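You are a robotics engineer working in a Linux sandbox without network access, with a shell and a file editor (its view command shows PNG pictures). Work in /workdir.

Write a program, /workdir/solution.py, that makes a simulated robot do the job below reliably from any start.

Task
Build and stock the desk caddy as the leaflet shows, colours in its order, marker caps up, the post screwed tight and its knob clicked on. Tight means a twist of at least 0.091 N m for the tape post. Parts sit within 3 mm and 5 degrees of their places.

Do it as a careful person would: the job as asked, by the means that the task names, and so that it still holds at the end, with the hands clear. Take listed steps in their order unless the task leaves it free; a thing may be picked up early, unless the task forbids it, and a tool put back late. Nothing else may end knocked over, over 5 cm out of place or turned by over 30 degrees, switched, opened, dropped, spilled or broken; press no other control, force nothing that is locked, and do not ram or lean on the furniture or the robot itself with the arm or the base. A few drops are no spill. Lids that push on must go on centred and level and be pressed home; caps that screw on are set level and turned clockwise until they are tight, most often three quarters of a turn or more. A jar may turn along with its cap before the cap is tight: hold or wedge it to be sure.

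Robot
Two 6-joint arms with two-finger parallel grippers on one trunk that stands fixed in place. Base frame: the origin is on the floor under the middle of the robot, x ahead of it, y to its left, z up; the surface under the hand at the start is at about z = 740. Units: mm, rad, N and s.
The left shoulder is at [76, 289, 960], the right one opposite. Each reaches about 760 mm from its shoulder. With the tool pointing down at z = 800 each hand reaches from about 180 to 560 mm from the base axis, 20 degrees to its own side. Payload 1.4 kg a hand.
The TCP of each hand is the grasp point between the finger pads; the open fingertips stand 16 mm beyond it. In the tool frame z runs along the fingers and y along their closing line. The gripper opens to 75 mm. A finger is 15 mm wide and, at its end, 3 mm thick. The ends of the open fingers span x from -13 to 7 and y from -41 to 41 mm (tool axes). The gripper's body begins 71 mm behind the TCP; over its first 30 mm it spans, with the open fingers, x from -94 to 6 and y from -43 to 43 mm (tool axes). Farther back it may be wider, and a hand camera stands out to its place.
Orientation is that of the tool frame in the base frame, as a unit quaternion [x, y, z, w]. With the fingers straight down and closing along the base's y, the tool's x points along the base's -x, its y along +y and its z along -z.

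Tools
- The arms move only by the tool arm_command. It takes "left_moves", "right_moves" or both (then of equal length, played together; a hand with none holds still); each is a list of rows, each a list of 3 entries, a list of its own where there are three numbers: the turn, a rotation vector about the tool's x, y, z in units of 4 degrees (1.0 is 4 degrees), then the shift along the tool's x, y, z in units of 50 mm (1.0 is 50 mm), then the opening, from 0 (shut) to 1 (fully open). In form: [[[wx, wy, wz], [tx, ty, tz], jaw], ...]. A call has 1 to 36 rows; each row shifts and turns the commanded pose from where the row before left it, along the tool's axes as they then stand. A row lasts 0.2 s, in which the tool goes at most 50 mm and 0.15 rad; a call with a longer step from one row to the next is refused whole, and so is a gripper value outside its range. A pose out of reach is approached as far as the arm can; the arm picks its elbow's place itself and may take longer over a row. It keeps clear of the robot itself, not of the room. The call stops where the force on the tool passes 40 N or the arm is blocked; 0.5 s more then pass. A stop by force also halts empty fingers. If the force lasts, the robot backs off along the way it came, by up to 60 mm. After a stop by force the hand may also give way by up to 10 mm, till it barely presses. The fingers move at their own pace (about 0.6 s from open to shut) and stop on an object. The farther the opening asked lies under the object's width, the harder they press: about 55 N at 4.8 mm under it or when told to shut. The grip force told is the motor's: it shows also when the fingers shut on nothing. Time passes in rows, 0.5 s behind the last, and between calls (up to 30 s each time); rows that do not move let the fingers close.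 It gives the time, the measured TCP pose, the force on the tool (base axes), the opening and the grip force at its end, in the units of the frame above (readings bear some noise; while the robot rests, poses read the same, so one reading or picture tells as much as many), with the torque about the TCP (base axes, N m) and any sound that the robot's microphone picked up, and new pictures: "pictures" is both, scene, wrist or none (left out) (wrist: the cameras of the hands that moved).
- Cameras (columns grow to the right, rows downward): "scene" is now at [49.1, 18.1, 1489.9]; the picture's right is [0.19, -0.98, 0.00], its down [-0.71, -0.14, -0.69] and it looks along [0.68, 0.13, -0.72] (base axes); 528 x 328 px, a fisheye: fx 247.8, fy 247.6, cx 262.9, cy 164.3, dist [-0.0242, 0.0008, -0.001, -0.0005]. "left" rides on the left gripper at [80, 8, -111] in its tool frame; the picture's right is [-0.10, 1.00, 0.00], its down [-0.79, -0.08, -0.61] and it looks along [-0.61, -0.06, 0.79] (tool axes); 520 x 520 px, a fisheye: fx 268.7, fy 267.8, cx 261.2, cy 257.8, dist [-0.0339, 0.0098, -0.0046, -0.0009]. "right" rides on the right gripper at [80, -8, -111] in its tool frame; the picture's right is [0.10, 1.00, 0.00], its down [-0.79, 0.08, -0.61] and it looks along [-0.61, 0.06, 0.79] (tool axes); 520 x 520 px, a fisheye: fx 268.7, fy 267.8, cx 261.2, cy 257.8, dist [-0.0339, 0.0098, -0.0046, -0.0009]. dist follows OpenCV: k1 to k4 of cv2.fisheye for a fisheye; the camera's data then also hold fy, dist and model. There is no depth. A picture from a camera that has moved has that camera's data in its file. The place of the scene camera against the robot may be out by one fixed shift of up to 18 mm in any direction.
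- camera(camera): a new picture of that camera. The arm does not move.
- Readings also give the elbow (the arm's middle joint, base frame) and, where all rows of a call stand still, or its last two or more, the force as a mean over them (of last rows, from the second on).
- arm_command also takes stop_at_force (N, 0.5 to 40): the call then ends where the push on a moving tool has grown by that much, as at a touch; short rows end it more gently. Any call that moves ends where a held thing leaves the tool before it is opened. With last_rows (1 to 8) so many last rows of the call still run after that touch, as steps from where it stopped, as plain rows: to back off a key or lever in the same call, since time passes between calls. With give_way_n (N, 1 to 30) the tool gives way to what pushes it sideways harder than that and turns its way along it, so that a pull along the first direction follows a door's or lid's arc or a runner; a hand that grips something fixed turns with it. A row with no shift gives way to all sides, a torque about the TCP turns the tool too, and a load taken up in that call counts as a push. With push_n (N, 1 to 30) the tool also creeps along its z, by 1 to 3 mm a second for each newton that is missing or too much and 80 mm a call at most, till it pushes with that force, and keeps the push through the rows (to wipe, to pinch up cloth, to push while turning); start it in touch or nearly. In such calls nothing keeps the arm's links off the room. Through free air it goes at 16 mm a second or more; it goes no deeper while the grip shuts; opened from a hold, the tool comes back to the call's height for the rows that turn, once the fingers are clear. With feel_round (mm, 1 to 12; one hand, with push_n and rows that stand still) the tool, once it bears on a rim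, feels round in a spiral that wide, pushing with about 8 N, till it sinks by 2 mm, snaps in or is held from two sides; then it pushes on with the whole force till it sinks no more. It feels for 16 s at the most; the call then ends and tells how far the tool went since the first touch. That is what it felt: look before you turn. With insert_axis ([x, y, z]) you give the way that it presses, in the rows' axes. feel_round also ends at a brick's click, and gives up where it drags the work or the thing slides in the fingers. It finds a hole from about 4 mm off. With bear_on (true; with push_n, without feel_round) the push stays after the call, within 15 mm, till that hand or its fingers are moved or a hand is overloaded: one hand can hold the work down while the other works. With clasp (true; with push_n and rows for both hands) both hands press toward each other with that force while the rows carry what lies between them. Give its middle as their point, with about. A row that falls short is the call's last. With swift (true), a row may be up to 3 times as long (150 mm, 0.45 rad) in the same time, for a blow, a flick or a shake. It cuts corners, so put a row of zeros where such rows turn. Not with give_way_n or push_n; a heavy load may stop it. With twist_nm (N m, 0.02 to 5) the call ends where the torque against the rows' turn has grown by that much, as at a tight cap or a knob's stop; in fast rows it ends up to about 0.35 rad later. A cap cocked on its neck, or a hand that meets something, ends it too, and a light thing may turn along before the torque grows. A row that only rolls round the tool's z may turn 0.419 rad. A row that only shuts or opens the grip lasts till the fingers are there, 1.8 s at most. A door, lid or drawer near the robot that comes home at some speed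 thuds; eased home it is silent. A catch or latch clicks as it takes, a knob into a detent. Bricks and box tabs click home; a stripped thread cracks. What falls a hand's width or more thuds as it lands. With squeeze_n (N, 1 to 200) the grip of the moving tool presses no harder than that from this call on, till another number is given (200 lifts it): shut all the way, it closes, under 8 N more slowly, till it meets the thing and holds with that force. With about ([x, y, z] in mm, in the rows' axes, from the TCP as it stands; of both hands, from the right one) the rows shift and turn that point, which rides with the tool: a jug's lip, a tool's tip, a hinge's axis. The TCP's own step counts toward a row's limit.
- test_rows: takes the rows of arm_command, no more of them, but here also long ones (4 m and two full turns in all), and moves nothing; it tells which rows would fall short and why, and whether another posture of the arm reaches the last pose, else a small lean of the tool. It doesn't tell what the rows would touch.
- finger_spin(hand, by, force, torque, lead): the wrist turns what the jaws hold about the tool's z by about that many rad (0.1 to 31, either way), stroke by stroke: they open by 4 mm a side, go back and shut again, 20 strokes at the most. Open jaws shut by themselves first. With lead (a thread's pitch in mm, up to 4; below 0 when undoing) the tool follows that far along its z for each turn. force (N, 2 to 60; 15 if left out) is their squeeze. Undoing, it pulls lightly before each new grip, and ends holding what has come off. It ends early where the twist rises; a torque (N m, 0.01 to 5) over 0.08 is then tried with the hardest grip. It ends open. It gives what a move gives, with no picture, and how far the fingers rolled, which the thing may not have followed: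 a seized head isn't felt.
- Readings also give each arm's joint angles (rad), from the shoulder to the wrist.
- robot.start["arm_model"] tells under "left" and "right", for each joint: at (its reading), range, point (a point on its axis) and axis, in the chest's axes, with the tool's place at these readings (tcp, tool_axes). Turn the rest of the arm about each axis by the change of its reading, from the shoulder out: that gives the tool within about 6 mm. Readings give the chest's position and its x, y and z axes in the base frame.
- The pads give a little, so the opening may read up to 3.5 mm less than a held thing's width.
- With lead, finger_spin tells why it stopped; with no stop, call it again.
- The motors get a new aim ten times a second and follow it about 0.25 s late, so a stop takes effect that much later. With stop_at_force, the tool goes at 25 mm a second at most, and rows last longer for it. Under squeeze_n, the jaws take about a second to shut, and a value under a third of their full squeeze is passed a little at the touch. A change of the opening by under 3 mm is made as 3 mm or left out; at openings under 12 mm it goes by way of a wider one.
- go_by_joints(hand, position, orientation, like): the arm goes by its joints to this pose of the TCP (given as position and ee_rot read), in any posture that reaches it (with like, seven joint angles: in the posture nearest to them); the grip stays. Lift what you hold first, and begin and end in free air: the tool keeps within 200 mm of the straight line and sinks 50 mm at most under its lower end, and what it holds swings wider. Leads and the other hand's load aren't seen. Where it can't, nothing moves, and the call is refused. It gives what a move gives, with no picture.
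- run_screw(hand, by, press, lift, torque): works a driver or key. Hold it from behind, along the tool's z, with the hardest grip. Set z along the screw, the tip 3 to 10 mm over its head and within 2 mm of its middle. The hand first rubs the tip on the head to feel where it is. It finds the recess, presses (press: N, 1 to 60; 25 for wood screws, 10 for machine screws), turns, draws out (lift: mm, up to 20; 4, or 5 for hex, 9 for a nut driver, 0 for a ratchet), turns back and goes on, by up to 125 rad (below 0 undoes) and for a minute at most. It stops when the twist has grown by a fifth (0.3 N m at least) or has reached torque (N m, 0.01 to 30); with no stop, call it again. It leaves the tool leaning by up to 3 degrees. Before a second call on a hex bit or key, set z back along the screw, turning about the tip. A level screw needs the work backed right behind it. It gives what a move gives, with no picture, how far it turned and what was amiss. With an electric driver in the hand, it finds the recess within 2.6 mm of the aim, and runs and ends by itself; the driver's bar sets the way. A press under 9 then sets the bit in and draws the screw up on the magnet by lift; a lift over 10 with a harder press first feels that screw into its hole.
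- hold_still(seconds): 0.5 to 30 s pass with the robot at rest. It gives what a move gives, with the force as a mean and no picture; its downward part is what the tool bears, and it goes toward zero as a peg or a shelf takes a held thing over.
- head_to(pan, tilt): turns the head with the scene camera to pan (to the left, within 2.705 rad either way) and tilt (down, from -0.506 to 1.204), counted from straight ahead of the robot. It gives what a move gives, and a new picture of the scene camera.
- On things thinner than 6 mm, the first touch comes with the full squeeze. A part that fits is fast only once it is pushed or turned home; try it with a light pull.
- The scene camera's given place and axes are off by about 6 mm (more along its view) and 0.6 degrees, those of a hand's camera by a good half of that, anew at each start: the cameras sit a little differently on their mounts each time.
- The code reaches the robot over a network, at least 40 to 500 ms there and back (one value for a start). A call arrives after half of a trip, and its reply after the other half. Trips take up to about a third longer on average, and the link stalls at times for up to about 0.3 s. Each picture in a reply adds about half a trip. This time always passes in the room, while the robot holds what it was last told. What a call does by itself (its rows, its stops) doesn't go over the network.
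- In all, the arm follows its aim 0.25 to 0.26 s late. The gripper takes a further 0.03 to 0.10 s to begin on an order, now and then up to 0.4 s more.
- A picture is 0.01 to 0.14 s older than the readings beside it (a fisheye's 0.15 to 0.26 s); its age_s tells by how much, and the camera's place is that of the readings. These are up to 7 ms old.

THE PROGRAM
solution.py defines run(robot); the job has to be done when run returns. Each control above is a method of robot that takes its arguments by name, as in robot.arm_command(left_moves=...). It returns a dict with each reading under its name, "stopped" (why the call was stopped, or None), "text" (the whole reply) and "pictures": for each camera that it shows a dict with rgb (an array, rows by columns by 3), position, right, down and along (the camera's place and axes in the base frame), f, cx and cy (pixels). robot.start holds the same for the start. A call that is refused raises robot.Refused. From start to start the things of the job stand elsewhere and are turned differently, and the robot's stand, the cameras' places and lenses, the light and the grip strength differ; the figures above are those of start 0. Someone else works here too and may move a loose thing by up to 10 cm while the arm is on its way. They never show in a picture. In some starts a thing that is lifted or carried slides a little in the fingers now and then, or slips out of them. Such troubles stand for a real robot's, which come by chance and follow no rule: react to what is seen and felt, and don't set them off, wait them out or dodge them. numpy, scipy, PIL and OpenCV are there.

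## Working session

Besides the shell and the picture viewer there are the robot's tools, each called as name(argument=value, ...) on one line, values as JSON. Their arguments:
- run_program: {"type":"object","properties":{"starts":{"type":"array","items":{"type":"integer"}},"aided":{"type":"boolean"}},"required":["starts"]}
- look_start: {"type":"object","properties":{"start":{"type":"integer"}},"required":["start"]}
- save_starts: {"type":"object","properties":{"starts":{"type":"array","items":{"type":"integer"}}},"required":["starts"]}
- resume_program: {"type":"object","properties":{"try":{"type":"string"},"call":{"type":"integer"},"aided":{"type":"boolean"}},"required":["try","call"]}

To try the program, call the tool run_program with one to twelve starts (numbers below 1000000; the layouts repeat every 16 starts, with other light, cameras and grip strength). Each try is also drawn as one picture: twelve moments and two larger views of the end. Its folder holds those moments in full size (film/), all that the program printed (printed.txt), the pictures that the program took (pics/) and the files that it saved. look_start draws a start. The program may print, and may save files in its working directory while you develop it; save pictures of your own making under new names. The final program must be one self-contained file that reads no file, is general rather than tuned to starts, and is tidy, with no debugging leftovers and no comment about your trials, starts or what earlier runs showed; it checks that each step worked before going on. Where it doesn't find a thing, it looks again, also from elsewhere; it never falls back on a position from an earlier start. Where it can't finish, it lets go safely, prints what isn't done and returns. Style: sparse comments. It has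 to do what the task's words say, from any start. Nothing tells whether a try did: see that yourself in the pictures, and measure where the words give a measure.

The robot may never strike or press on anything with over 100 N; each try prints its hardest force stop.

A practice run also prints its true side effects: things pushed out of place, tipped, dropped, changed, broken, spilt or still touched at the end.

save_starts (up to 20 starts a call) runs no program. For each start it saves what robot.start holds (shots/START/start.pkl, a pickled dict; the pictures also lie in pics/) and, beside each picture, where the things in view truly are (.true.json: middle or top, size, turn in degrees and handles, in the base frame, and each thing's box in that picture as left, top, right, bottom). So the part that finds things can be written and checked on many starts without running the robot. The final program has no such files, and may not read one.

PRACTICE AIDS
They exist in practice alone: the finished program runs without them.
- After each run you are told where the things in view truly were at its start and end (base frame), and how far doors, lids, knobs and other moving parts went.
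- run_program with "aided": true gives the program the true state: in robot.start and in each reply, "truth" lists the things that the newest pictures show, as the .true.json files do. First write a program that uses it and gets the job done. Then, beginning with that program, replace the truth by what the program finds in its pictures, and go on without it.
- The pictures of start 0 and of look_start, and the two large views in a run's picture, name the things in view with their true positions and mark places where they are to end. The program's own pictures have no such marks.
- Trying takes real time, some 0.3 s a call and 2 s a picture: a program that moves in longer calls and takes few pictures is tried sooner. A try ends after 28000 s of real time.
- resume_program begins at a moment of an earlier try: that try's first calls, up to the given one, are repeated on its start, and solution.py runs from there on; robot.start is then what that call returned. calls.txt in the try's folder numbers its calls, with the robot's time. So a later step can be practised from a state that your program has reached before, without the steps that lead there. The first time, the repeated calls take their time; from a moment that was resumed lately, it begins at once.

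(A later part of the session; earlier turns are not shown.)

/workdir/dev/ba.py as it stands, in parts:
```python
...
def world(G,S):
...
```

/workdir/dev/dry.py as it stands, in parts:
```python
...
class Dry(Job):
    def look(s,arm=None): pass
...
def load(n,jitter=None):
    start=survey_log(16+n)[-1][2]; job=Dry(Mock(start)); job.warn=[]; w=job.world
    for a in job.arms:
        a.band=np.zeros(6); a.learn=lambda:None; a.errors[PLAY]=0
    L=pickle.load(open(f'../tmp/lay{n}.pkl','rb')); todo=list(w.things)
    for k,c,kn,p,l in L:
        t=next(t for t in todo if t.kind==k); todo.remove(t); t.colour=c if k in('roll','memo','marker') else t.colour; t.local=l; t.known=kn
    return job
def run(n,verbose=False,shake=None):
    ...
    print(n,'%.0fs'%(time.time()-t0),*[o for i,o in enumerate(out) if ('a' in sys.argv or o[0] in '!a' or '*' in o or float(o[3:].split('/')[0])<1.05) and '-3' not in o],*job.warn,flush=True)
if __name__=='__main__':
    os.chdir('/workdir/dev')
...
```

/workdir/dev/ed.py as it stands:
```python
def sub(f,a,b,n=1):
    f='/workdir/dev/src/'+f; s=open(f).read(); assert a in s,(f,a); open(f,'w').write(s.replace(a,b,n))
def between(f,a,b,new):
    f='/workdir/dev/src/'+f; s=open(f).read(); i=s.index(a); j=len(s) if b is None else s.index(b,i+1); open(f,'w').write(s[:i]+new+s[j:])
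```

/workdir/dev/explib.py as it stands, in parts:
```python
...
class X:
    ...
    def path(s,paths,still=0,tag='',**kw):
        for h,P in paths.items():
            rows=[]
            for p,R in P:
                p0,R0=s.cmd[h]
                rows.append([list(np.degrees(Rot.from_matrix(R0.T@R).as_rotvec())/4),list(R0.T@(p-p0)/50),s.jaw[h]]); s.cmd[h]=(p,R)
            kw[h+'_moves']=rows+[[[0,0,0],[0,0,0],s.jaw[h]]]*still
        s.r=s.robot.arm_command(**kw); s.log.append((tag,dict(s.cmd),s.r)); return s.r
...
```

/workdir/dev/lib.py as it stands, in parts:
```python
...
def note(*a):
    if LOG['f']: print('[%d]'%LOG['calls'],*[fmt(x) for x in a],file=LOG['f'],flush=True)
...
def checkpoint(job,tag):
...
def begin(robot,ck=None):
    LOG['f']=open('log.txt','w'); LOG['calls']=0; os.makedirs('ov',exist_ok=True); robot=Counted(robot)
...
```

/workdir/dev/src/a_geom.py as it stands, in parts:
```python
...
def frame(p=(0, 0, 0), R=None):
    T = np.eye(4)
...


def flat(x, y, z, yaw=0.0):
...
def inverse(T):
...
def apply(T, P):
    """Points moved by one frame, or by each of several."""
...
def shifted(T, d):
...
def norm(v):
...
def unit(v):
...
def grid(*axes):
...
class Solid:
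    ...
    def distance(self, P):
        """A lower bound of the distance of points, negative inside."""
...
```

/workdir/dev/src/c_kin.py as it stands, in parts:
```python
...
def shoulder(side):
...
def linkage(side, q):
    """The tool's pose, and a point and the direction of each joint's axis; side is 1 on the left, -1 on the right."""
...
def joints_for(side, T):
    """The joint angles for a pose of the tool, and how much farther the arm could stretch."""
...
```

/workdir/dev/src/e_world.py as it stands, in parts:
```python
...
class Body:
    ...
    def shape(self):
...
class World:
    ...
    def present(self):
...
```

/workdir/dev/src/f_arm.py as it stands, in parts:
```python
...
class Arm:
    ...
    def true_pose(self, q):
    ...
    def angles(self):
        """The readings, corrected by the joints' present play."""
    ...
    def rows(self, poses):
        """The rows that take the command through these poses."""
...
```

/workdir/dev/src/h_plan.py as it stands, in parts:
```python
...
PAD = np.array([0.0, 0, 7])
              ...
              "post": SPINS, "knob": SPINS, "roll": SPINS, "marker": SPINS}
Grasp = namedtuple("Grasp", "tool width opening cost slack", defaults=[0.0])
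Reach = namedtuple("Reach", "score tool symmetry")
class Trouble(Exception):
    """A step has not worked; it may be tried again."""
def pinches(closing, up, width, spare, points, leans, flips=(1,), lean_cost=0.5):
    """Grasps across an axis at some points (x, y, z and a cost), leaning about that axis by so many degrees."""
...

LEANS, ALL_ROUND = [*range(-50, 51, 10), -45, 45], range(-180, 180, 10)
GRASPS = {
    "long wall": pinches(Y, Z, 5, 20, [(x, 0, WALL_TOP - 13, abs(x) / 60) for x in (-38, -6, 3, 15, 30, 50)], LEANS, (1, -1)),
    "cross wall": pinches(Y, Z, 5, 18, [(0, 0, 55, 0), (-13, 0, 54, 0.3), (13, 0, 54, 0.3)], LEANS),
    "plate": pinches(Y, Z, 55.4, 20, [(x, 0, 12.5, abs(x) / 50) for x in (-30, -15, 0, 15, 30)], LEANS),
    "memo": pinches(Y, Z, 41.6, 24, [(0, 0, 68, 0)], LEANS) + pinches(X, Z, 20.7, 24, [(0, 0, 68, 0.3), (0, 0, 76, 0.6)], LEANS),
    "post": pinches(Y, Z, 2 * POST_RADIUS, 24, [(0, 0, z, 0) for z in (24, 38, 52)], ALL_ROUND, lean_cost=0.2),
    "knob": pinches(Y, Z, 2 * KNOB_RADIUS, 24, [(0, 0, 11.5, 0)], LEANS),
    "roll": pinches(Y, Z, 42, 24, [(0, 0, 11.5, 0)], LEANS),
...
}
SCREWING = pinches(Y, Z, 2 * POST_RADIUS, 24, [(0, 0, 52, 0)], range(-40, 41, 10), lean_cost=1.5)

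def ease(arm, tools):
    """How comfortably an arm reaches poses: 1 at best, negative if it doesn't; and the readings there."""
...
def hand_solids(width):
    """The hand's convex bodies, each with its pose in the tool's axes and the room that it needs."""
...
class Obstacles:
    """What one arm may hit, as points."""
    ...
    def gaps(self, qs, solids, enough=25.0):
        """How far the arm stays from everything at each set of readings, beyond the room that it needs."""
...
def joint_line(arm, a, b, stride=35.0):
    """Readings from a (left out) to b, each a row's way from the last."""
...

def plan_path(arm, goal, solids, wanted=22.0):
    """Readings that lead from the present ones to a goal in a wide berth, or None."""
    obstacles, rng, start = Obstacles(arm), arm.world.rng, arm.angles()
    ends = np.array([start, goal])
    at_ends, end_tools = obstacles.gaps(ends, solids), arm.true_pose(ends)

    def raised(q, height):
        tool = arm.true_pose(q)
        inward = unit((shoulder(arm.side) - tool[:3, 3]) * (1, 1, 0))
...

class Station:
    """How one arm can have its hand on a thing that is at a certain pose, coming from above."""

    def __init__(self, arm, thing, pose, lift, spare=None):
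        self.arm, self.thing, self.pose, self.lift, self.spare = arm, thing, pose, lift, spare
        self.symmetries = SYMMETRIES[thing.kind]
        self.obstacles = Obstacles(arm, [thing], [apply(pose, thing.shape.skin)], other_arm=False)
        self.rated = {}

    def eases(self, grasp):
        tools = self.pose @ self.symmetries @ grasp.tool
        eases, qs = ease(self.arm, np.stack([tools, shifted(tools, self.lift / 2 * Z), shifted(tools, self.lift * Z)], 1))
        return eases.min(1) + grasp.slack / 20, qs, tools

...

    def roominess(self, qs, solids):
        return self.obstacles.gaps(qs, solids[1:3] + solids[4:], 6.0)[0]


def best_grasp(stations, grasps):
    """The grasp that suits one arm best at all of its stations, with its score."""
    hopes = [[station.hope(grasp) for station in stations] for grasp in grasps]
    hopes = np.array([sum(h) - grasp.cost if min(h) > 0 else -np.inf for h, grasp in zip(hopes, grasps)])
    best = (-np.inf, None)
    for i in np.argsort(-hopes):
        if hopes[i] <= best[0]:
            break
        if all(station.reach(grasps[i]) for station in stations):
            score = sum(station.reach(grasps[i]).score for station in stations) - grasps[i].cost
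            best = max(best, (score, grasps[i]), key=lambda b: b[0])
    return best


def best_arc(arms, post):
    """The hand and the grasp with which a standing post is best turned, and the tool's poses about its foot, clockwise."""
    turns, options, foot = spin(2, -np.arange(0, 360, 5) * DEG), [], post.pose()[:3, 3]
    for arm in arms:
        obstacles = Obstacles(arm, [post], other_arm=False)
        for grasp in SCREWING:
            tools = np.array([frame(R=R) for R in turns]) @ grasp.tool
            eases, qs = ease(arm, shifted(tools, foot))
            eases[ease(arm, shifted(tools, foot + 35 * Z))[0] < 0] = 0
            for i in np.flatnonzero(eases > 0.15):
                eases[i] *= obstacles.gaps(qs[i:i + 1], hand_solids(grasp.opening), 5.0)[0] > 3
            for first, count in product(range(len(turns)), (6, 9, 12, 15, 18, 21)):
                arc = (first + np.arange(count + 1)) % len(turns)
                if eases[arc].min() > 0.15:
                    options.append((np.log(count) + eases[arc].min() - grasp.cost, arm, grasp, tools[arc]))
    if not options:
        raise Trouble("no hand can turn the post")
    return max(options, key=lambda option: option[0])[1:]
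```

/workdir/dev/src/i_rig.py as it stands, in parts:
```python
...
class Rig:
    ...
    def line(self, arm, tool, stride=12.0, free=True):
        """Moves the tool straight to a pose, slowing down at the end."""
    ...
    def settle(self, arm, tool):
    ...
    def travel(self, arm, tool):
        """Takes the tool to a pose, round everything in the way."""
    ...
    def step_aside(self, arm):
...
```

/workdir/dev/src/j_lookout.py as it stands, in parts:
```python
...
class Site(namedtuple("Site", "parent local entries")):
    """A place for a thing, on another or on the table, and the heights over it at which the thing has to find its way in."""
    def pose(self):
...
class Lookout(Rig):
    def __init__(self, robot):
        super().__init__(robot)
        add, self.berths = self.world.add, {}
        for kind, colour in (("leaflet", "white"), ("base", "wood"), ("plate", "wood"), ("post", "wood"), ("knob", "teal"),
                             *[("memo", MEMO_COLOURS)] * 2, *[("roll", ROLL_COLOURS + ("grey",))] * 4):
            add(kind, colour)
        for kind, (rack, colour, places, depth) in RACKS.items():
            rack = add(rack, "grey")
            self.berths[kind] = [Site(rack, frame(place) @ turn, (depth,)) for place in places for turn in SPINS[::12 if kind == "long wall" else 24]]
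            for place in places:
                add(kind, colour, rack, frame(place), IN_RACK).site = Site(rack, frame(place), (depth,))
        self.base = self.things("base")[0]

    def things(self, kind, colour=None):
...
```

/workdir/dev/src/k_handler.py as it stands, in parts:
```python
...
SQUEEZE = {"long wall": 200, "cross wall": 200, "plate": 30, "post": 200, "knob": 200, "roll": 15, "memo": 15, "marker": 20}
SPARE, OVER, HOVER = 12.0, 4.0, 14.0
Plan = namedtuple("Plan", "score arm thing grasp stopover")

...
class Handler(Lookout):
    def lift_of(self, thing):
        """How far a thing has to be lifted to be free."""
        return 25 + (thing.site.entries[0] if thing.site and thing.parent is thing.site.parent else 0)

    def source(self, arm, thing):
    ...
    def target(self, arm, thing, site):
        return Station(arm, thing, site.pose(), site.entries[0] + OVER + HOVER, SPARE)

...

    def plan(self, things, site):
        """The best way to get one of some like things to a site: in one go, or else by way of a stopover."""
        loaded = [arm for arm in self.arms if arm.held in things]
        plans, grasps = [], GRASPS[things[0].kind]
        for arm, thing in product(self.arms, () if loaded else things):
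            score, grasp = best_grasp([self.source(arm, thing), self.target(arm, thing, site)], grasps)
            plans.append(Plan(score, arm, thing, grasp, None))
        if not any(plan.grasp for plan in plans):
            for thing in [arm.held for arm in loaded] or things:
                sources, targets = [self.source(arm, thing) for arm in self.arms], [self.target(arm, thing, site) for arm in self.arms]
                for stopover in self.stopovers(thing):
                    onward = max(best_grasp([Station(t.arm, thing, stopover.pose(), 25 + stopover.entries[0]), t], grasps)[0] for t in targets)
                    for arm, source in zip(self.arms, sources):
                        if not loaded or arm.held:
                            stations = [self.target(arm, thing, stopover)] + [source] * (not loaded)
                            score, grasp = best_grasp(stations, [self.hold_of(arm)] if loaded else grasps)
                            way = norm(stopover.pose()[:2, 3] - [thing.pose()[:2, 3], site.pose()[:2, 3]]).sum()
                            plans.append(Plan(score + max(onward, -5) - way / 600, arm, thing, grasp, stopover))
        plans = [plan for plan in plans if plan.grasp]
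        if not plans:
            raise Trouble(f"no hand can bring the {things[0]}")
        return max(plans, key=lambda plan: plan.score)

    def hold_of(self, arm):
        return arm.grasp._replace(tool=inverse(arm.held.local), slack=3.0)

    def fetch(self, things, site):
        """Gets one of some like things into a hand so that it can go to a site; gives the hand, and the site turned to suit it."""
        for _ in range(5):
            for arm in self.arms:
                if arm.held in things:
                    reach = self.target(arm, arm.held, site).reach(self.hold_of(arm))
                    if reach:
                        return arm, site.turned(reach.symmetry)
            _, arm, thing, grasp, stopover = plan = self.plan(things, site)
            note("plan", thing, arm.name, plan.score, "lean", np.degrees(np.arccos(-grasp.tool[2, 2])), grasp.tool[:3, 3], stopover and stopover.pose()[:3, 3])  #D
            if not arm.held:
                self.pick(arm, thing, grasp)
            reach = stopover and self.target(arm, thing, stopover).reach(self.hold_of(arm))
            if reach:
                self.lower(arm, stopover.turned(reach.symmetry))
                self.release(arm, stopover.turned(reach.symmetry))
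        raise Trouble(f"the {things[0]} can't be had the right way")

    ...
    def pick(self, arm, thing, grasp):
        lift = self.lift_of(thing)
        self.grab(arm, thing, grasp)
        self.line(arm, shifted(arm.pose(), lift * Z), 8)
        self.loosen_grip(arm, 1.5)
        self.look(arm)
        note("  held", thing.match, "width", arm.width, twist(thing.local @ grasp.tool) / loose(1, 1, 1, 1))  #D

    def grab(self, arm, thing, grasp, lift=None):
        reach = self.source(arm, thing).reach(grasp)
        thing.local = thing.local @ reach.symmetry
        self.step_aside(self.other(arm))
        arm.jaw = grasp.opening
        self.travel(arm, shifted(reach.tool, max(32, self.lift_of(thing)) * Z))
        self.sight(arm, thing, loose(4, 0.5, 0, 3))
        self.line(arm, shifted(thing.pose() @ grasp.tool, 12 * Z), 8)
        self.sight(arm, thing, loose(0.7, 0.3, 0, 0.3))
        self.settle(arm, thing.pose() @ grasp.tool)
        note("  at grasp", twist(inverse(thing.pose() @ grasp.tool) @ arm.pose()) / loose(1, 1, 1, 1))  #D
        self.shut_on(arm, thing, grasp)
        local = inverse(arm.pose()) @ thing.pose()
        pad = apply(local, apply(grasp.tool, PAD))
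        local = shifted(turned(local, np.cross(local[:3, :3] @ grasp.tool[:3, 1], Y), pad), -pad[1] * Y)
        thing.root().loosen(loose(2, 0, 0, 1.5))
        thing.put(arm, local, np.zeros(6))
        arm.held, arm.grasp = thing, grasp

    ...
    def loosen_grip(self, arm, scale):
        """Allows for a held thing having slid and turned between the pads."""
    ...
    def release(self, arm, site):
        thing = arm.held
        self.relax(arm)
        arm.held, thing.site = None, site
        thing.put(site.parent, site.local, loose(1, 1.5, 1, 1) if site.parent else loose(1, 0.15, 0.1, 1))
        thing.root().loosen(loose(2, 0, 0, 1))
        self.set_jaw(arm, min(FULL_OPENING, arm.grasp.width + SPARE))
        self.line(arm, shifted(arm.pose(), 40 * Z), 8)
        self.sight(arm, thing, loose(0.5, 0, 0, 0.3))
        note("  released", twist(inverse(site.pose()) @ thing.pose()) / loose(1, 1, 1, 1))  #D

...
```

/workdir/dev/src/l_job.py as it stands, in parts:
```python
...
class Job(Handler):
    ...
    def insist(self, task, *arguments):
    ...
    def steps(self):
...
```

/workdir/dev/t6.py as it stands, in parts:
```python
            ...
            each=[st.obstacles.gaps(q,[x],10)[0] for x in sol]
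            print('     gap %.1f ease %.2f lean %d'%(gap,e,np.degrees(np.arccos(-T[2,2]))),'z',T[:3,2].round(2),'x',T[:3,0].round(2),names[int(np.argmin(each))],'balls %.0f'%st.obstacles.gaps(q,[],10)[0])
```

View /workdir/tmp/a.png

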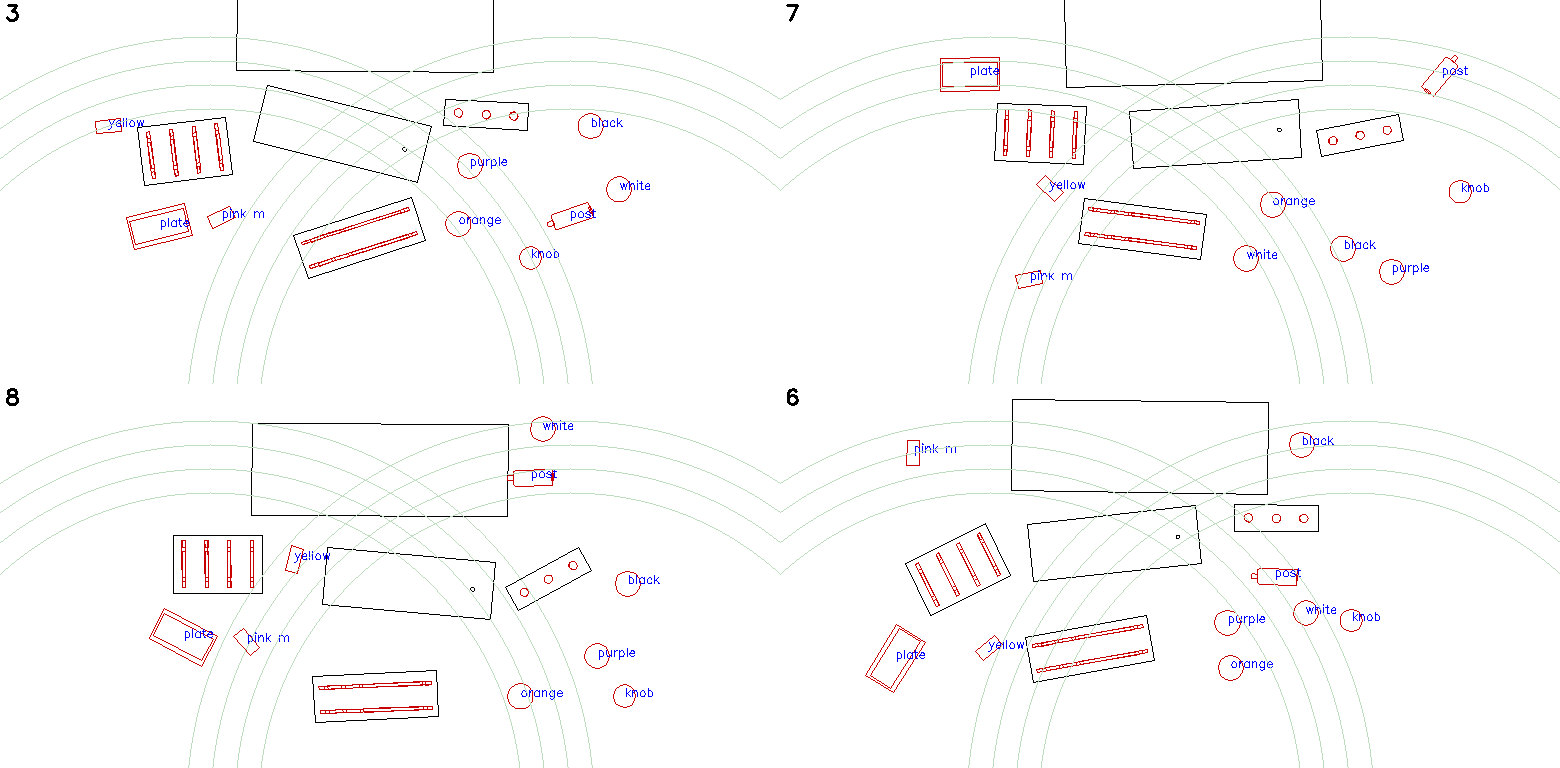

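```bash
cd /workdir/dev; cat > d3.py <<'E'
from dry import *
def why(S,q,solids):
    arm=S.arm; tool=arm.true_pose(q); out=[]
    balls=arm.balls(q[None])[0]; d=S.obstacles.tree.query(balls)[0]-BALL_RADIUS-5
    if d.min()<0: out.append((d.min(),'ball%d'%d.argmin()))
    d=balls[:,2]-TABLE-BALL_RADIUS-5
    if d.min()<0: out.append((d.min(),'ballT%d'%d.argmin()))
    for k,(solid,local,room) in enumerate(solids):
        P=tool@local; z=apply(P,solid.points)[:,2].min()-TABLE-room
        if z<0: out.append((z,'s%dT'%k))
        for t in arm.world.present():
            T=S.pose if t is S.thing else t.pose()
            g=solid.distance(apply(inverse(P)@T,t.shape.skin)).min()-room
            if g<0: out.append((g,'s%d/%s'%(k,t.kind[:8])))
    return sorted(out)
def upto(n,i):
    job=load(n)
    for a in job.arms: job.step_aside(a)
    for k,st in enumerate(job.steps()):
        t=next(t for t in job.things(st.kind,st.colour) if t not in job.placed)
        if k==i: return job,st,t
        t.put(job.base,st.site.local,np.zeros(6)); job.placed.append(t)
if __name__=='__main__':
  for arg in sys.argv[1:]:
    n,i,which=arg.split(','); job,st,t=upto(int(n),int(i)); print(n,t,t.pose()[:3,3],st.site.pose()[:3,3])
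    for a in job.arms:
        S=job.source(a,t) if which=='s' else job.target(a,t,st.site); rows=[]
        for g in GRASPS[t.kind]:
            e,qs,tools=S.eases(g)
            for i in np.flatnonzero((e>-0.5)&(tools[:,2,2]<-0.5)):
                w=why(S,qs[i,0],hand_solids(g.opening if which=='s' else min(75,g.width+12))); rows.append((min(w[0][0] if w else 0,30*e[i]),g.tool[:3,3],'lean %.0f'%np.degrees(np.arccos(-tools[i][2,2])),'ease %.2f'%e[i],['%s:%.1f'%x[::-1] for x in w[:4]]))
        for r in sorted(rows,key=lambda r:-r[0])[:4]: print('  ',a.name,*r[1:])
E
python d3.py 7,5,t 3,14,t 3,13,t 7,7,s 8,7,s 6,10,s
```

```text
7 cross wall [539.97 273.78 743.89] [ 540.19 -119.37  753.11]
   left [-18.36   0.    58.5 ] lean 50 ease -0.12 []
   left [-5.36  0.   59.5 ] lean 50 ease -0.36 []
   right [-5.36  0.   59.5 ] lean 50 ease 1.00 []
   right [-4.5   0.   60.36] lean 40 ease 1.00 []
   right [-3.5   0.   61.06] lean 30 ease 1.00 []
   right [-2.39  0.   61.58] lean 20 ease 0.96 []
3 pink memo [398.78 282.37 740.  ] [555.5  152.86 753.29]
   left [ 0.    4.5  81.36] lean 40 ease 1.00 ['s3/memo:-3.3']
   left [ 0.    3.5  82.06] lean 30 ease 1.00 ['s3/memo:-3.3']
   left [ 0.    4.95 80.95] lean 45 ease 1.00 ['s3/memo:-3.3']
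   left [ 0.    3.5  74.06] lean 30 ease 1.00 ['s3/memo:-3.3', 's0/plate:-2.3', 's4/memo:-1.8', 's0/cross wa:-1.7']
3 yellow memo [550.79 469.93 740.  ] [562.45 181.07 753.32]
   left [ 0.    5.36 80.5 ] lean 50 ease 1.00 []
   left [ 0.    4.5  81.36] lean 40 ease 1.00 []
   left [ 0.    3.5  82.06] lean 30 ease 1.00 []
   left [ 0.    2.39 82.58] lean 20 ease 0.45 []
7 post [ 607.18 -427.06  753.2 ] [ 544.29 -181.34  755.4 ]
   right [-6.58  0.   35.61] lean 25 ease -0.17 ['s0T:-5.2', 's8/marker:-4.9']
   right [-6.58  0.   21.61] lean 25 ease 0.26 ['s0T:-5.2', 's8/marker:-4.1']
   right [-6.06  0.   20.5 ] lean 33 ease 1.00 ['s0T:-5.5', 's8/marker:-5.4']
   right [-5.36  0.   19.5 ] lean 42 ease 1.00 ['s8/marker r:-6.7', 's0T:-5.5', 's8/marker:-4.3']
8 post [ 605.36 -272.04  753.2 ] [ 418.76 -136.75  755.64]
   right [ 7.  0. 24.] lean 15 ease 1.00 ['s0T:-3.7', 'ball11:-1.4']
   right [ 7.  0. 38.] lean 15 ease 1.00 ['s0T:-3.7']
   right [ 7.  0. 52.] lean 15 ease 1.00 ['s0T:-3.7']
   right [ 6.06  0.   20.5 ] lean 33 ease 0.72 ['s0T:-4.1']
6 black roll [ 659.47 -218.75  740.  ] [506.11 -12.58 783.11]
   right [-4.95  0.   16.45] lean 45 ease 0.25 ['s0T:-0.2', 's3T:-0.2']
   right [-4.95  0.   16.45] lean 45 ease 1.00 ['s0T:-0.2', 's3T:-0.2']
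   right [-4.5   0.   16.86] lean 40 ease -0.13 ['s0T:-0.4', 's3T:-0.4']
   right [-4.5   0.   16.86] lean 40 ease 0.71 ['s5/leaflet:-4.7', 's6/leaflet:-2.3', 'ball11:-2.2', 's0T:-0.4']
```

```bash
cd /workdir/dev; cat ed.py; cat > e1.py <<'E'
from ed import *
f='src/h_plan.py'
sub(f,'''Grasp = namedtuple("Grasp", "tool width opening cost slack", defaults=[0.0])''','''Grasp = namedtuple("Grasp", "tool width opening cost slack skew", defaults=[0.0, 0.0])''')
sub(f,'''LEANS, ALL_ROUND =''','''def awkward(grasps, variants):
    """Grasps for tight spots: askew by some degrees, so that the thing turns as the jaws shut, shallower, or with another opening."""
    return [g._replace(tool=g.tool @ frame(-back * Z), opening=opening, cost=g.cost + 0.5 + abs(skew) / 40 + back / 15, skew=sign * skew * DEG)
            for g, (skew, back, opening) in product(grasps, variants) for sign in (1, -1)[:1 + bool(skew)]]


def askew(tools, angle):
    """Poses turned about the upright through the pads."""
    out = flat(0, 0, 0, angle) @ tools
    return shifted(out, (tools - out)[..., :3, :] @ np.append(PAD, 1))


LEANS, ALL_ROUND =''')
between(f,'''    "knob": pinches''','''SCREWING =''','''    "knob": pinches(Y, Z, 2 * KNOB_RADIUS, 24, [(0, 0, 11.5, 0), (0, 0, 13.5, 0.2)], LEANS),
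    "roll": pinches(Y, Z, 42, 24, [(0, 0, 11.5, 0), (0, 0, 13.5, 0.2)], LEANS),
    "marker": pinches(Y, Z, 14, 20, [(0, 0, 108, 0), (0, 0, 92, 0.3), (0, 0, 78, 0.6)], LEANS),
}
AWKWARD = {
    "plate": awkward(GRASPS["plate"], [(10, 0, 75), (18, 0, 75), (25, 0, 75)]),
    "post": awkward(GRASPS["post"], [(0, 5, 41), (15, 0, 52), (15, 5, 48), (30, 4, 60)]),
}
''')
between(f,'''    def eases(self, grasp):''','''    def roominess''','''    def eases(self, grasps):
        """For each grasp and each way round the ease of reaching, the readings from low to high, and the tool's pose."""
        tools = self.pose @ self.symmetries @ np.array([grasp.tool for grasp in grasps])[:, None]
        for i, grasp in enumerate(grasps):
            if grasp.skew and self.spare is None:
                tools[i] = askew(tools[i], grasp.skew)
        down = tools[..., 2, 2] < -0.45
        eases, qs = np.full(down.shape, -1.0), np.zeros(down.shape + (3, 6))
        found, qs[down] = ease(self.arm, np.stack([shifted(tools[down], t * self.lift * Z) for t in (0, 0.5, 1)], 1))
        eases[down] = found.min(1)
        return eases + [[grasp.slack / 20] for grasp in grasps], qs, tools

    def reach(self, grasp):
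        """The best way to have a grasp here, or None."""
        if id(grasp) not in self.rated:
            (eases, qs, tools), best = (a[0] for a in self.eases([grasp])), None
            solids = hand_solids(grasp.opening if self.spare is None else min(FULL_OPENING, grasp.width + self.spare))
            for i in np.argsort(-eases):
                if eases[i] <= 0 or (best and best.score >= eases[i] - 0.05):
                    break
                if all(self.obstacles.gaps(q[None], solids, 1.0)[0] > -grasp.slack for q in qs[i]):
                    score = eases[i] - 0.08 * (6 - self.roominess(qs[i, :1], solids))
                    if not best or score > best.score:
                        best = Reach(score, tools[i], self.symmetries[i])
            self.rated[id(grasp)] = (grasp, best)
        return self.rated[id(grasp)][1]

    def usable(self, grasps):
        return [grasp for grasp, eases in zip(grasps, self.eases(grasps)[0]) if eases.max() > 0 and self.reach(grasp)] if grasps else []

''')
sub(f,'''        self.obstacles = Obstacles(arm, [thing], [apply(pose, thing.shape.skin)], other_arm=False)
        self.rated = {}
''','''        self.rated = {}

    @cached_property
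    def obstacles(self):
        return Obstacles(self.arm, [self.thing], [apply(self.pose, self.thing.shape.skin)], other_arm=False)
''')
between(f,'''def best_grasp''','''def best_arc''','''def best_grasp(stations, grasps, beat=-np.inf):
    """The grasp that suits one arm best at all of its stations, with its score, if that beats a given one."""
    best = (-np.inf, None)
    if not grasps:
        return best
    eases = np.array([station.eases(grasps)[0].max(1) for station in stations])
    hopes = np.where(eases.min(0) > 0, eases.sum(0) - [grasp.cost for grasp in grasps], -np.inf)
    for i in np.argsort(-hopes):
        if hopes[i] <= max(best[0], beat):
            break
        if all(station.reach(grasps[i]) for station in stations):
            score = sum(station.reach(grasps[i]).score for station in stations) - grasps[i].cost
            best = max(best, (score, grasps[i]), key=lambda b: b[0])
    return best


''')
f='src/k_handler.py'
between(f,'''    def plan(self''','''    def hold_of''','''    def plan(self, things, site):
        """The best way to get one of some like things to a site: in one go, or else by way of a stopover."""
        kind, loaded = things[0].kind, [arm for arm in self.arms if arm.held in things]
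        targets = {arm: self.target(arm, things[0], site) for arm in self.arms}
        sources = [self.source(arm, thing) for arm, thing in product(self.arms, () if loaded else things)]
        plans = [Plan(*best_grasp([source, targets[source.arm]], GRASPS[kind]), source.arm, source.thing, None) for source in sources]
        if not any(plan.grasp for plan in plans):
            starts = [(arm, arm.held, [], [self.hold_of(arm)]) for arm in loaded]
            for grasps in (GRASPS[kind], AWKWARD.get(kind)):
                starts = starts or [(s.arm, s.thing, [s], usable) for s in sources for usable in [s.usable(grasps)] if usable]
            plans = self.detours(starts, site, [(target, target.usable(GRASPS[kind])) for target in targets.values()])
        if not any(plan.grasp for plan in plans):
            raise Trouble(f"no hand can bring the {things[0]}")
        return max(plans, key=lambda plan: plan.score)

    def detours(self, starts, site, ends):
        """Plans that lead to a stopover, from where the thing can go on to its site if at all possible."""
        plans, best = [], -np.inf
        for arm, thing, stations, grasps in starts if any(grasps for _, grasps in ends) else ():
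            stopovers = [(norm(s.pose()[:2, 3] - [thing.pose()[:2, 3], site.pose()[:2, 3]]).sum() / 600, s) for s in self.stopovers(thing)]
            for way, stopover in sorted(stopovers, key=lambda pair: pair[0]):
                score, grasp = best_grasp([self.target(arm, thing, stopover)] + stations, grasps, best + way - 1.8)
                if grasp:
                    onward = max(best_grasp([Station(target.arm, thing, stopover.pose(), 25 + stopover.entries[0]), target], usable,
                                            best + way - score)[0] for target, usable in ends)
                    plans.append(Plan(score + max(onward, -5) - way, grasp, arm, thing, stopover))
                    best = max(best, plans[-1].score)
        return plans

''')
sub(f,'''Plan = namedtuple("Plan", "score arm thing grasp stopover")''','''Plan = namedtuple("Plan", "score grasp arm thing stopover")''')
sub(f,'''_, arm, thing, grasp, stopover = plan''','''_, grasp, arm, thing, stopover = plan''')
sub(f,'''        self.line(arm, shifted(thing.pose() @ grasp.tool, 12 * Z), 8)''','''        self.line(arm, shifted(askew(thing.pose() @ grasp.tool, grasp.skew), 12 * Z), 8)''')
sub(f,'''        self.settle(arm, thing.pose() @ grasp.tool)''','''        self.settle(arm, askew(thing.pose() @ grasp.tool, grasp.skew))''')
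sub(f,'''        local = inverse(arm.pose()) @ thing.pose()
        pad''','''        local = inverse(arm.pose()) @ askew(thing.pose() @ grasp.tool, grasp.skew) @ inverse(grasp.tool)
        pad''')
sub(f,'''        self.loosen_grip(arm, 1.5)
        self.look(arm)
        note("  held"''','''        self.loosen_grip(arm, 4 if grasp.skew else 1.5)
        self.look(arm)
        note("  held"''')
sub(f,'''site.entries[0] + OVER + HOVER, SPARE)''','''site.entries[0] + OVER + HOVER, SPARE.get(thing.kind, 12))''')
sub(f,'''SPARE, OVER, HOVER = 12.0, 4.0, 14.0''','''SPARE, OVER, HOVER = {"memo": 5}, 4.0, 14.0''')
sub(f,'''arm.grasp.width + SPARE))''','''arm.grasp.width + SPARE.get(thing.kind, 12)))''')
sub(f,'''    def grab(self, arm, thing, grasp, lift=None):''','''    def grab(self, arm, thing, grasp):''')
f='src/j_lookout.py'
sub(f,'''        self.base = self.things("base")[0]
''','''        self.base, rack = self.things("base")[0], self.things("long rack")[0]
        self.berths["cross wall"] += [Site(rack, frame(place), (11.3,)) for place in grid((-50, 50), LONG_RACK, [RACK_FLOOR])]
''')
E
python e1.py; cat > dry16.sh <<'E'
export OMP_NUM_THREADS=1; cd /workdir/dev; (timeout 570 python dry.py $1 0 1 2 3 4 5 6 15 > ../tmp/o1 2>&1 &  timeout 570 python dry.py $1 7 8 9 10 11 12 13 14 > ../tmp/o2 2>&1; wait); cat ../tmp/o1 ../tmp/o2 | cut -c1-400
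E
export OMP_NUM_THREADS=1; (python dry.py 7 3 4 > ../tmp/o1 2>&1 & python dry.py 8 6 11 > ../tmp/o2 2>&1; wait); cat ../tmp/o1 ../tmp/o2
```

```text
def sub(f,a,b,n=1):
    f='/workdir/dev/src/'+f; s=open(f).read(); assert a in s,(f,a); open(f,'w').write(s.replace(a,b,n))
def between(f,a,b,new):
    f='/workdir/dev/src/'+f; s=open(f).read(); i=s.index(a); j=len(s) if b is None else s.index(b,i+1); open(f,'w').write(s[:i]+new+s[j:])
7 99s loL0.7/50 !!the cross wall LOOP!! !!NO plate!! !!NO post!! meL2.4/0*
3 43s loR0.4/50 plL0.4/19 arcR105/29 roR0.6/10 roL0.9/29 meL0.3/40 !!the pink memo LOOP!! maR0.8/50 U-0.23
4 14s arcR105/10 !!NO purple roll!! roR0.8/19 U-0.23
8 72s !!NO post!! !!NO white roll!!
6 21s arcR105/29 roL0.8/29 roL0.8/29 !!NO black roll!! meL1.7/40*
11 13s loR1.0/50 plL0.8/19 arcR105/10 !!NO knob!!Traceback (most recent call last):
  File "/workdir/dev/e1.py", line 3, in <module>
    sub(f,'''Grasp = namedtuple("Grasp", "tool width opening cost slack", defaults=[0.0])''','''Grasp = namedtuple("Grasp", "tool width opening cost slack skew", defaults=[0.0, 0.0])''')
    ~~~^^^^^^^^^^^^^^^^^^^^^^^^^^^^^^^^^^^^^^^^^^^^^^^^^^^^^^^^^^^^^^^^^^^^^^^^^^^^^^^^^^^^^^^^^^^^^^^^^^^^^^^^^^^^^^^^^^^^^^^^^^^^^^^^^^^^^^^^^^^^^^^^^^^^^^^^^^^^^^^^^^^^^^^^^^^^^^^^^^^
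  File "/workdir/dev/ed.py", line 2, in sub
    f='/workdir/dev/src/'+f; s=open(f).read(); assert a in s,(f,a); open(f,'w').write(s.replace(a,b,n))
                               ~~~~^^^
FileNotFoundError: [Errno 2] No such file or directory: '/workdir/dev/src/src/h_plan.py'
```

```bash
cd /workdir/dev; sed -i "s#f='src/#f='#" e1.py; python e1.py && { export OMP_NUM_THREADS=1; (python dry.py 7 3 4 > ../tmp/o1 2>&1 & python dry.py 8 6 11 > ../tmp/o2 2>&1; wait); cat ../tmp/o1 ../tmp/o2; }
```

```text
7 20s loL0.7/50 crL2.6/10* plL-1.5/40* plL0.6/45 poR0.7/130* arcR105/19 meL1.9/0* meL1.0/50
3 10s loR0.4/50 plL0.4/19 arcR105/29 meL0.1/29 meL0.8/29 maR0.8/50 U-0.23
4 13s arcR105/10 roR0.5/45 !!no free way for the right hand!!
8 27s poR1.6/90* arcR105/0 !!no free way for the right hand!!
6 10s arcR105/29 meL1.2/40*
11 11s loR1.0/50 plL0.8/19 arcR105/10 knR0.9/45
```

```bash
cd /workdir/dev; export OMP_NUM_THREADS=1; cat > d4.py <<'E'
from dry import *
import lib
from d3 import why
pp=lib.plan_path
def spy(arm,goal,solids,wanted=22.):
    p=pp(arm,goal,solids,wanted)
    if p is None:
        O=Obstacles(arm); ends=np.array([arm.angles(),goal]); print('FAIL',arm.held,traceback.extract_stack()[-3].name,arm.true_pose(ends)[:,:3,3],ends,O.gaps(ends,solids))
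        class S: pass
        S.arm=arm;S.obstacles=O;S.thing=None
        for q in ends: print(why(S,q,solids)[:3])
    return p
lib.plan_path=spy
for n in sys.argv[1:]: run(int(n))
E
python d4.py 4 8 0 15; python dry.py v 7 | grep -E "plan|UNRE"|head -14;  python dry.py v 3 | grep -B3 "UNRE"
```

```text
FAIL None grab [[ 499.77  -86.5   854.45]
 [ 716.83 -228.16  790.45]] [[ 0.48  0.95  0.89  1.31  1.4  -1.7 ]
 [ 0.13  1.28  0.68  0.38  1.66  0.09]] [18.8  12.05]
[]
[]
4 13s arcR105/10 roR0.5/45 !!no free way for the right hand!!
FAIL None grab [[ 418.75 -136.73  838.14]
 [ 680.81 -253.9   790.45]] [[0.38 0.71 1.41 1.01 1.57 0.47]
 [0.09 1.06 1.13 0.15 1.63 0.06]] [18.78  8.89]
[]
[]
8 26s poR1.6/90* arcR105/0 !!no free way for the right hand!!
FAIL None grab [[ 429.62 -135.13  838.04]
 [ 569.31 -334.63  790.39]] [[ 0.32  0.68  1.47  0.98  1.57  1.07]
 [-0.09  1.14  0.79  1.14  1.74  1.21]] [18.78  2.42]
[]
[]
0 20s poR1.9/100* arcR105/0 roR0.9/10 !!no free way for the right hand!!
FAIL white roll approach [[ 342.98 -278.43  783.5 ]
 [ 430.57  -33.12  854.76]] [[ 0.21  0.4   2.19  0.54  1.57 -1.09]
 [ 0.53  0.84  1.11  1.18  1.57  1.27]] [10.73  3.5 ]
[(np.float64(-1.5000000000000036), 's3/roll'), (np.float64(-1.4999999999999467), 's0/roll'), (np.float64(-6.777853472986418e-16), 's11/roll')]
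[]
15 15s arcR105/10 !!no free way for the right hand!!
[0] plan long wall left 0.74 lean 50.00 (-2.4 0.0 48.3) None
[0] plan long wall right 1.53 lean 30.00 (6.5 0.0 49.9) None
[0] plan cross wall left 1.59 lean 30.00 (-3.5 0.0 61.1) None
[0] plan cross wall left 1.43 lean 40.00 (-4.5 0.0 60.4) None
[0] plan cross wall left 1.43 lean 40.00 (-4.5 0.0 60.4) None
[0] plan cross wall left 2.63 lean 10.00 (-1.2 0.0 61.9) (394.1 -5.4 744.1)
[0] plan cross wall right 1.66 lean 20.00 (-2.4 0.0 61.6) None
[0] plan plate left -1.46 lean 40.00 (-4.5 0.0 17.9) (390.0 280.0 740.0)
[0] plan plate left 0.61 lean 45.00 (-4.9 0.0 17.4) None
[0] plan post right 0.74 lean 130.00 (-8.4 0.0 30.9) (360.0 -401.4 753.2)
[0] plan post right 1.61 lean 60.00 (-6.1 0.0 55.5) None
[0] plan purple roll right 1.63 lean 20.00 (-2.4 0.0 20.1) None
[0] plan orange roll right 1.63 lean 20.00 (-2.4 0.0 20.1) None
[0] plan black roll right 1.63 lean 20.00 (-2.4 0.0 20.1) None
[0]   released (-0.0 0.0 0.0 0.0 0.0 0.0)
[0] plan black roll right 1.51 lean 30.00 (-3.5 0.0 19.6) None
[0] ODD {'heard': 'snap'}
[0] UNREACH -0.23 grab
```

```bash
cd /workdir/dev; export OMP_NUM_THREADS=1; cat > e1.py <<'E'
from ed import *
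f='h_plan.py'
between(f,'''def plan_path''','''class Station''','''def plan_path(arm, goal, solids):
    """Readings that lead from the present ones to a goal in a wide berth, or None."""
    obstacles, rng, start = Obstacles(arm), arm.world.rng, arm.angles()
    ends = np.array([start, goal])
    at_ends, end_points = np.minimum(obstacles.gaps(ends, solids), 12), arm.true_pose(ends)[:, :3, 3]

    def raised(q, height):
        tool = arm.true_pose(q)
        inward = unit((shoulder(arm.side) - tool[:3, 3]) * (1, 1, 0))
        eases, qs = ease(arm, np.array([shifted(tool, h * (Z + t * inward)) for h in (height, height / 2) for t in (0, 0.3, 0.8, -0.4)]))
        return qs[eases > 0][0] if height and eases.max() > 0 else q

    def escape(q):
        """Small steps up and out of a tight spot."""
        way = [q]
        for _ in range(14):
            tries = np.clip(way[-1] + 0.07 * unit(rng.normal(size=(40, 6))), JOINT_LOW + 0.05, JOINT_HIGH - 0.05)
            tries = tries[joints_for(arm.side, linkage(arm.side, tries)[0])[1] > 6]
            if len(tries):
                way.append(tries[np.argmax(obstacles.gaps(tries, solids, 30) + 0.3 * arm.true_pose(tries)[:, 2, 3])])
        return way[::2]

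    def routes():
        heights = sorted(product((0, 50, 110, 180), repeat=2), key=sum)
        for a, b in heights:
            yield [start, raised(start, a), raised(goal, b), goal]
        out, back = escape(start), escape(goal)[::-1]
        for a, b in heights:
            yield [*out, raised(out[-1], a), raised(back[0], b), *back]
        for _ in range(60):
            a, b = raised(out[-1], rng.uniform(0, 150)), raised(back[0], rng.uniform(0, 150))
            yield [*out, a, np.clip((a + b) / 2 + rng.normal(size=6) * 0.45, JOINT_LOW + 0.1, JOINT_HIGH - 0.1), b, *back]

    least, best = np.inf, None
    for count, stops in enumerate(routes()):
        legs = [(a, b) for a, b in zip(stops, stops[1:]) if a is not b]
        fine = [joint_line(arm, a, b, 18.0) for a, b in legs]
        away = norm(arm.true_pose(np.concatenate(fine))[:, None, :3, 3] - end_points)
        gaps = obstacles.gaps(np.concatenate(fine), solids)
        shortfall = (np.minimum((at_ends - 1.5 + 0.2 * away).min(1), 22) - gaps).max()
        if shortfall < least and (gaps > np.minimum((np.minimum(at_ends, 0.6 * at_ends) - 1.5 + 0.06 * away).min(1), 10)).all():
            rooms = [part.min() for part in np.split(gaps, np.cumsum([len(line) for line in fine])[:-1])]
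            least, best = shortfall, np.concatenate([joint_line(arm, *leg, np.clip(14 + 2 * room, 14, 35)) for leg, room in zip(legs, rooms)])
        if least <= (0 if count < 15 else 6 if count < 31 else 1e3):
            break
    return best


''')
sub('k_handler.py','''        self.travel(arm, shifted(reach.tool, max(32, self.lift_of(thing)) * Z))''','''        self.travel(arm, shifted(reach.tool, self.lift_of(thing) * Z))''')
sub('k_handler.py','''        return 25 + (thing''','''        return 28 + (thing''')
sub('k_handler.py','''25 + stopover.entries[0]''','''28 + stopover.entries[0]''')
E
python e1.py; sed -i 's/,wanted=22.//; s/,wanted)/)/' d4.py; python d4.py 4 8 0 15 3
```

```text
4 12s arcR105/10 roR0.5/45
8 24s poR1.6/90* arcR105/0
0 20s poR1.9/100* arcR105/0 roR0.9/10
15 13s arcR105/10
3 10s loR0.4/50 plL0.4/19 arcR105/29 meL0.1/29 meL0.8/29 maR0.8/50
```

```bash
cd /workdir; cat > solution.py <<'E'
import sys; sys.path.insert(0,'/workdir/dev')
from lib import *
def run(robot):
    job,first=begin(robot,'/workdir/runs/031_start6/ck_0444.pkl')
    for i,step in enumerate(job.steps()):
        if i<8: continue
        job.insist(job.install,step); checkpoint(job,i+1)
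E
ls runs/031_start6; tail -3 runs/031_start6/calls.txt | cut -c1-200
```

```text
calls.txt
ck_0444.pkl
film
film.png
learn.pkl
log.txt
ov
pics
printed.txt
solution.py
stiff.pkl
471 932.3 s arm_command
472 936.4 s arm_command
473 937.7 s arm_command
```

```bash
cd /workdir; tail -12 runs/031_start6/log.txt | cut -c1-200; cat runs/031_start6/solution.py
```

```text
[454]    settle (-0.2 0.6 0.2)
[454]   at grasp (-0.2 0.6 -0.3 -0.2 -0.1 -0.1)
[455]   width 41.00 grip 9.50
[457]   held <e0.99 c0.80 s0.84 n107> width 41.00 (0.8 0.1 -1.2 0.1 -0.6 0.0)
[457] TROUBLE no hand can bring the purple roll
[459] TROUBLE no hand can bring the purple roll
[461] TROUBLE no hand can bring the purple roll
[463] TROUBLE no hand can bring the purple roll
[465] TROUBLE no hand can bring the purple roll
[467] TROUBLE no hand can bring the purple roll
[469] TROUBLE no hand can bring the purple roll
[471] TROUBLE no hand can bring the purple roll
import sys; sys.path.insert(0,'/workdir/dev')
from lib import *
def run(robot):
    job,first=begin(robot,'/workdir/runs/029_start6/ck_0205.pkl')
    job.insist(job.screw_tight); checkpoint(job,'tight')
    for i,step in list(enumerate(job.steps()))[8:]:
        job.insist(job.install,step); checkpoint(job,i+1)
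```

resume_program(try="031_start6", call=444)

```text
start 6: the program crashed; ended at 1603 s after 345 calls; force stops 0; side effects: caddy red is still touched; picture: runs/032_start6/film.png
truly, at the start (base frame, mm): caddy base middle [485.0, 99.0, 753.0], turned -83.0 degrees; long caddy wall middle [290.0, 134.0, 772.0], turned -79.0 degrees; long caddy wall middle [331.0, 142.0, 772.0], turned -79.0 degrees; caddy cross wall middle [414.0, 409.0, 777.0], turned 27.0 degrees; caddy cross wall middle [431.0, 375.0, 777.0], turned 27.0 degrees; caddy cross wall middle [448.0, 341.0, 777.0], turned 27.0 degrees; caddy cross wall middle [466.0, 307.0, 777.0], turned 27.0 degrees; marker plate middle [290.0, 461.0, 748.0], turned -31.0 degrees; red felt marker middle [530.0, -216.0, 805.0], turned -90.0 degrees; blue felt marker middle [530.0, -124.0, 805.0], turned -90.0 degrees; green felt marker middle [530.0, -170.0, 805.0], turned -90.0 degrees; yellow memo block middle [310.0, 306.0, 779.0], turned -141.0 degrees; pink memo block middle [636.0, 432.0, 779.0], turned -93.0 degrees; purple tape roll middle [354.0, -86.0, 747.0], turned 179.0 degrees; orange tape roll middle [281.0, -94.0, 747.0], turned 48.0 degrees; black tape roll middle [656.0, -209.0, 747.0], turned -94.0 degrees
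truly, at the end (base frame, mm): caddy base middle [486.0, 98.0, 753.0], turned -83.0 degrees; long caddy wall middle [456.0, 132.0, 775.0], turned -83.0 degrees; long caddy wall middle [506.0, 138.0, 775.0], turned -83.0 degrees; caddy cross wall middle [491.0, 53.0, 787.0], turned 7.0 degrees; caddy cross wall middle [479.0, 158.0, 787.0], turned 7.0 degrees; caddy cross wall middle [475.0, 187.0, 787.0], turned 7.0 degrees; caddy cross wall middle [472.0, 216.0, 787.0], turned 7.0 degrees; marker plate middle [485.0, 105.0, 806.0], turned -83.0 degrees; red felt marker middle [476.0, 134.0, 897.0], turned -9.0 degrees; blue felt marker middle [529.0, -124.0, 805.0], turned -90.0 degrees; yellow memo block middle [475.0, 200.0, 793.0], turned 97.0 degrees; pink memo block middle [478.0, 173.0, 793.0], turned 97.0 degrees; purple tape roll middle [498.0, -8.0, 761.0], turned -175.0 degrees; orange tape roll middle [499.0, -7.0, 776.0], turned -3.0 degrees; black tape roll middle [498.0, -8.0, 791.0], turned -91.0 degrees; white tape roll middle [499.0, -7.0, 806.0], turned -171.0 degrees
Traceback (most recent call last):
  File "solution.py", line 7, in run
    job.insist(job.install,step); checkpoint(job,i+1)
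    ~~~~~~~~~~^^^^^^^^^^^^^^^^^^
  File "/workdir/dev/src/l_job.py", line 16, in insist
    return task(*arguments)
  File "/workdir/dev/src/l_job.py", line 30, in install
    step.insert(arm, site)
    ~~~~~~~~~~~^^^^^^^^^^^
  File "/workdir/dev/src/l_job.py", line 52, in straight_in
    self.lower(arm, site)
    ~~~~~~~~~~^^^^^^^^^^^
  File "/workdir/dev/src/k_handler.py", line 193, in lower
    self.descend(arm, site, -press)
    ~~~~~~~~~~~~^^^^^^^^^^^^^^^^^^^
  File "/workdir/dev/src/k_handler.py", line 170, in descend
    raise Trouble(f"the {arm.held} is held up")
lib.Trouble: the red marker is held up
```

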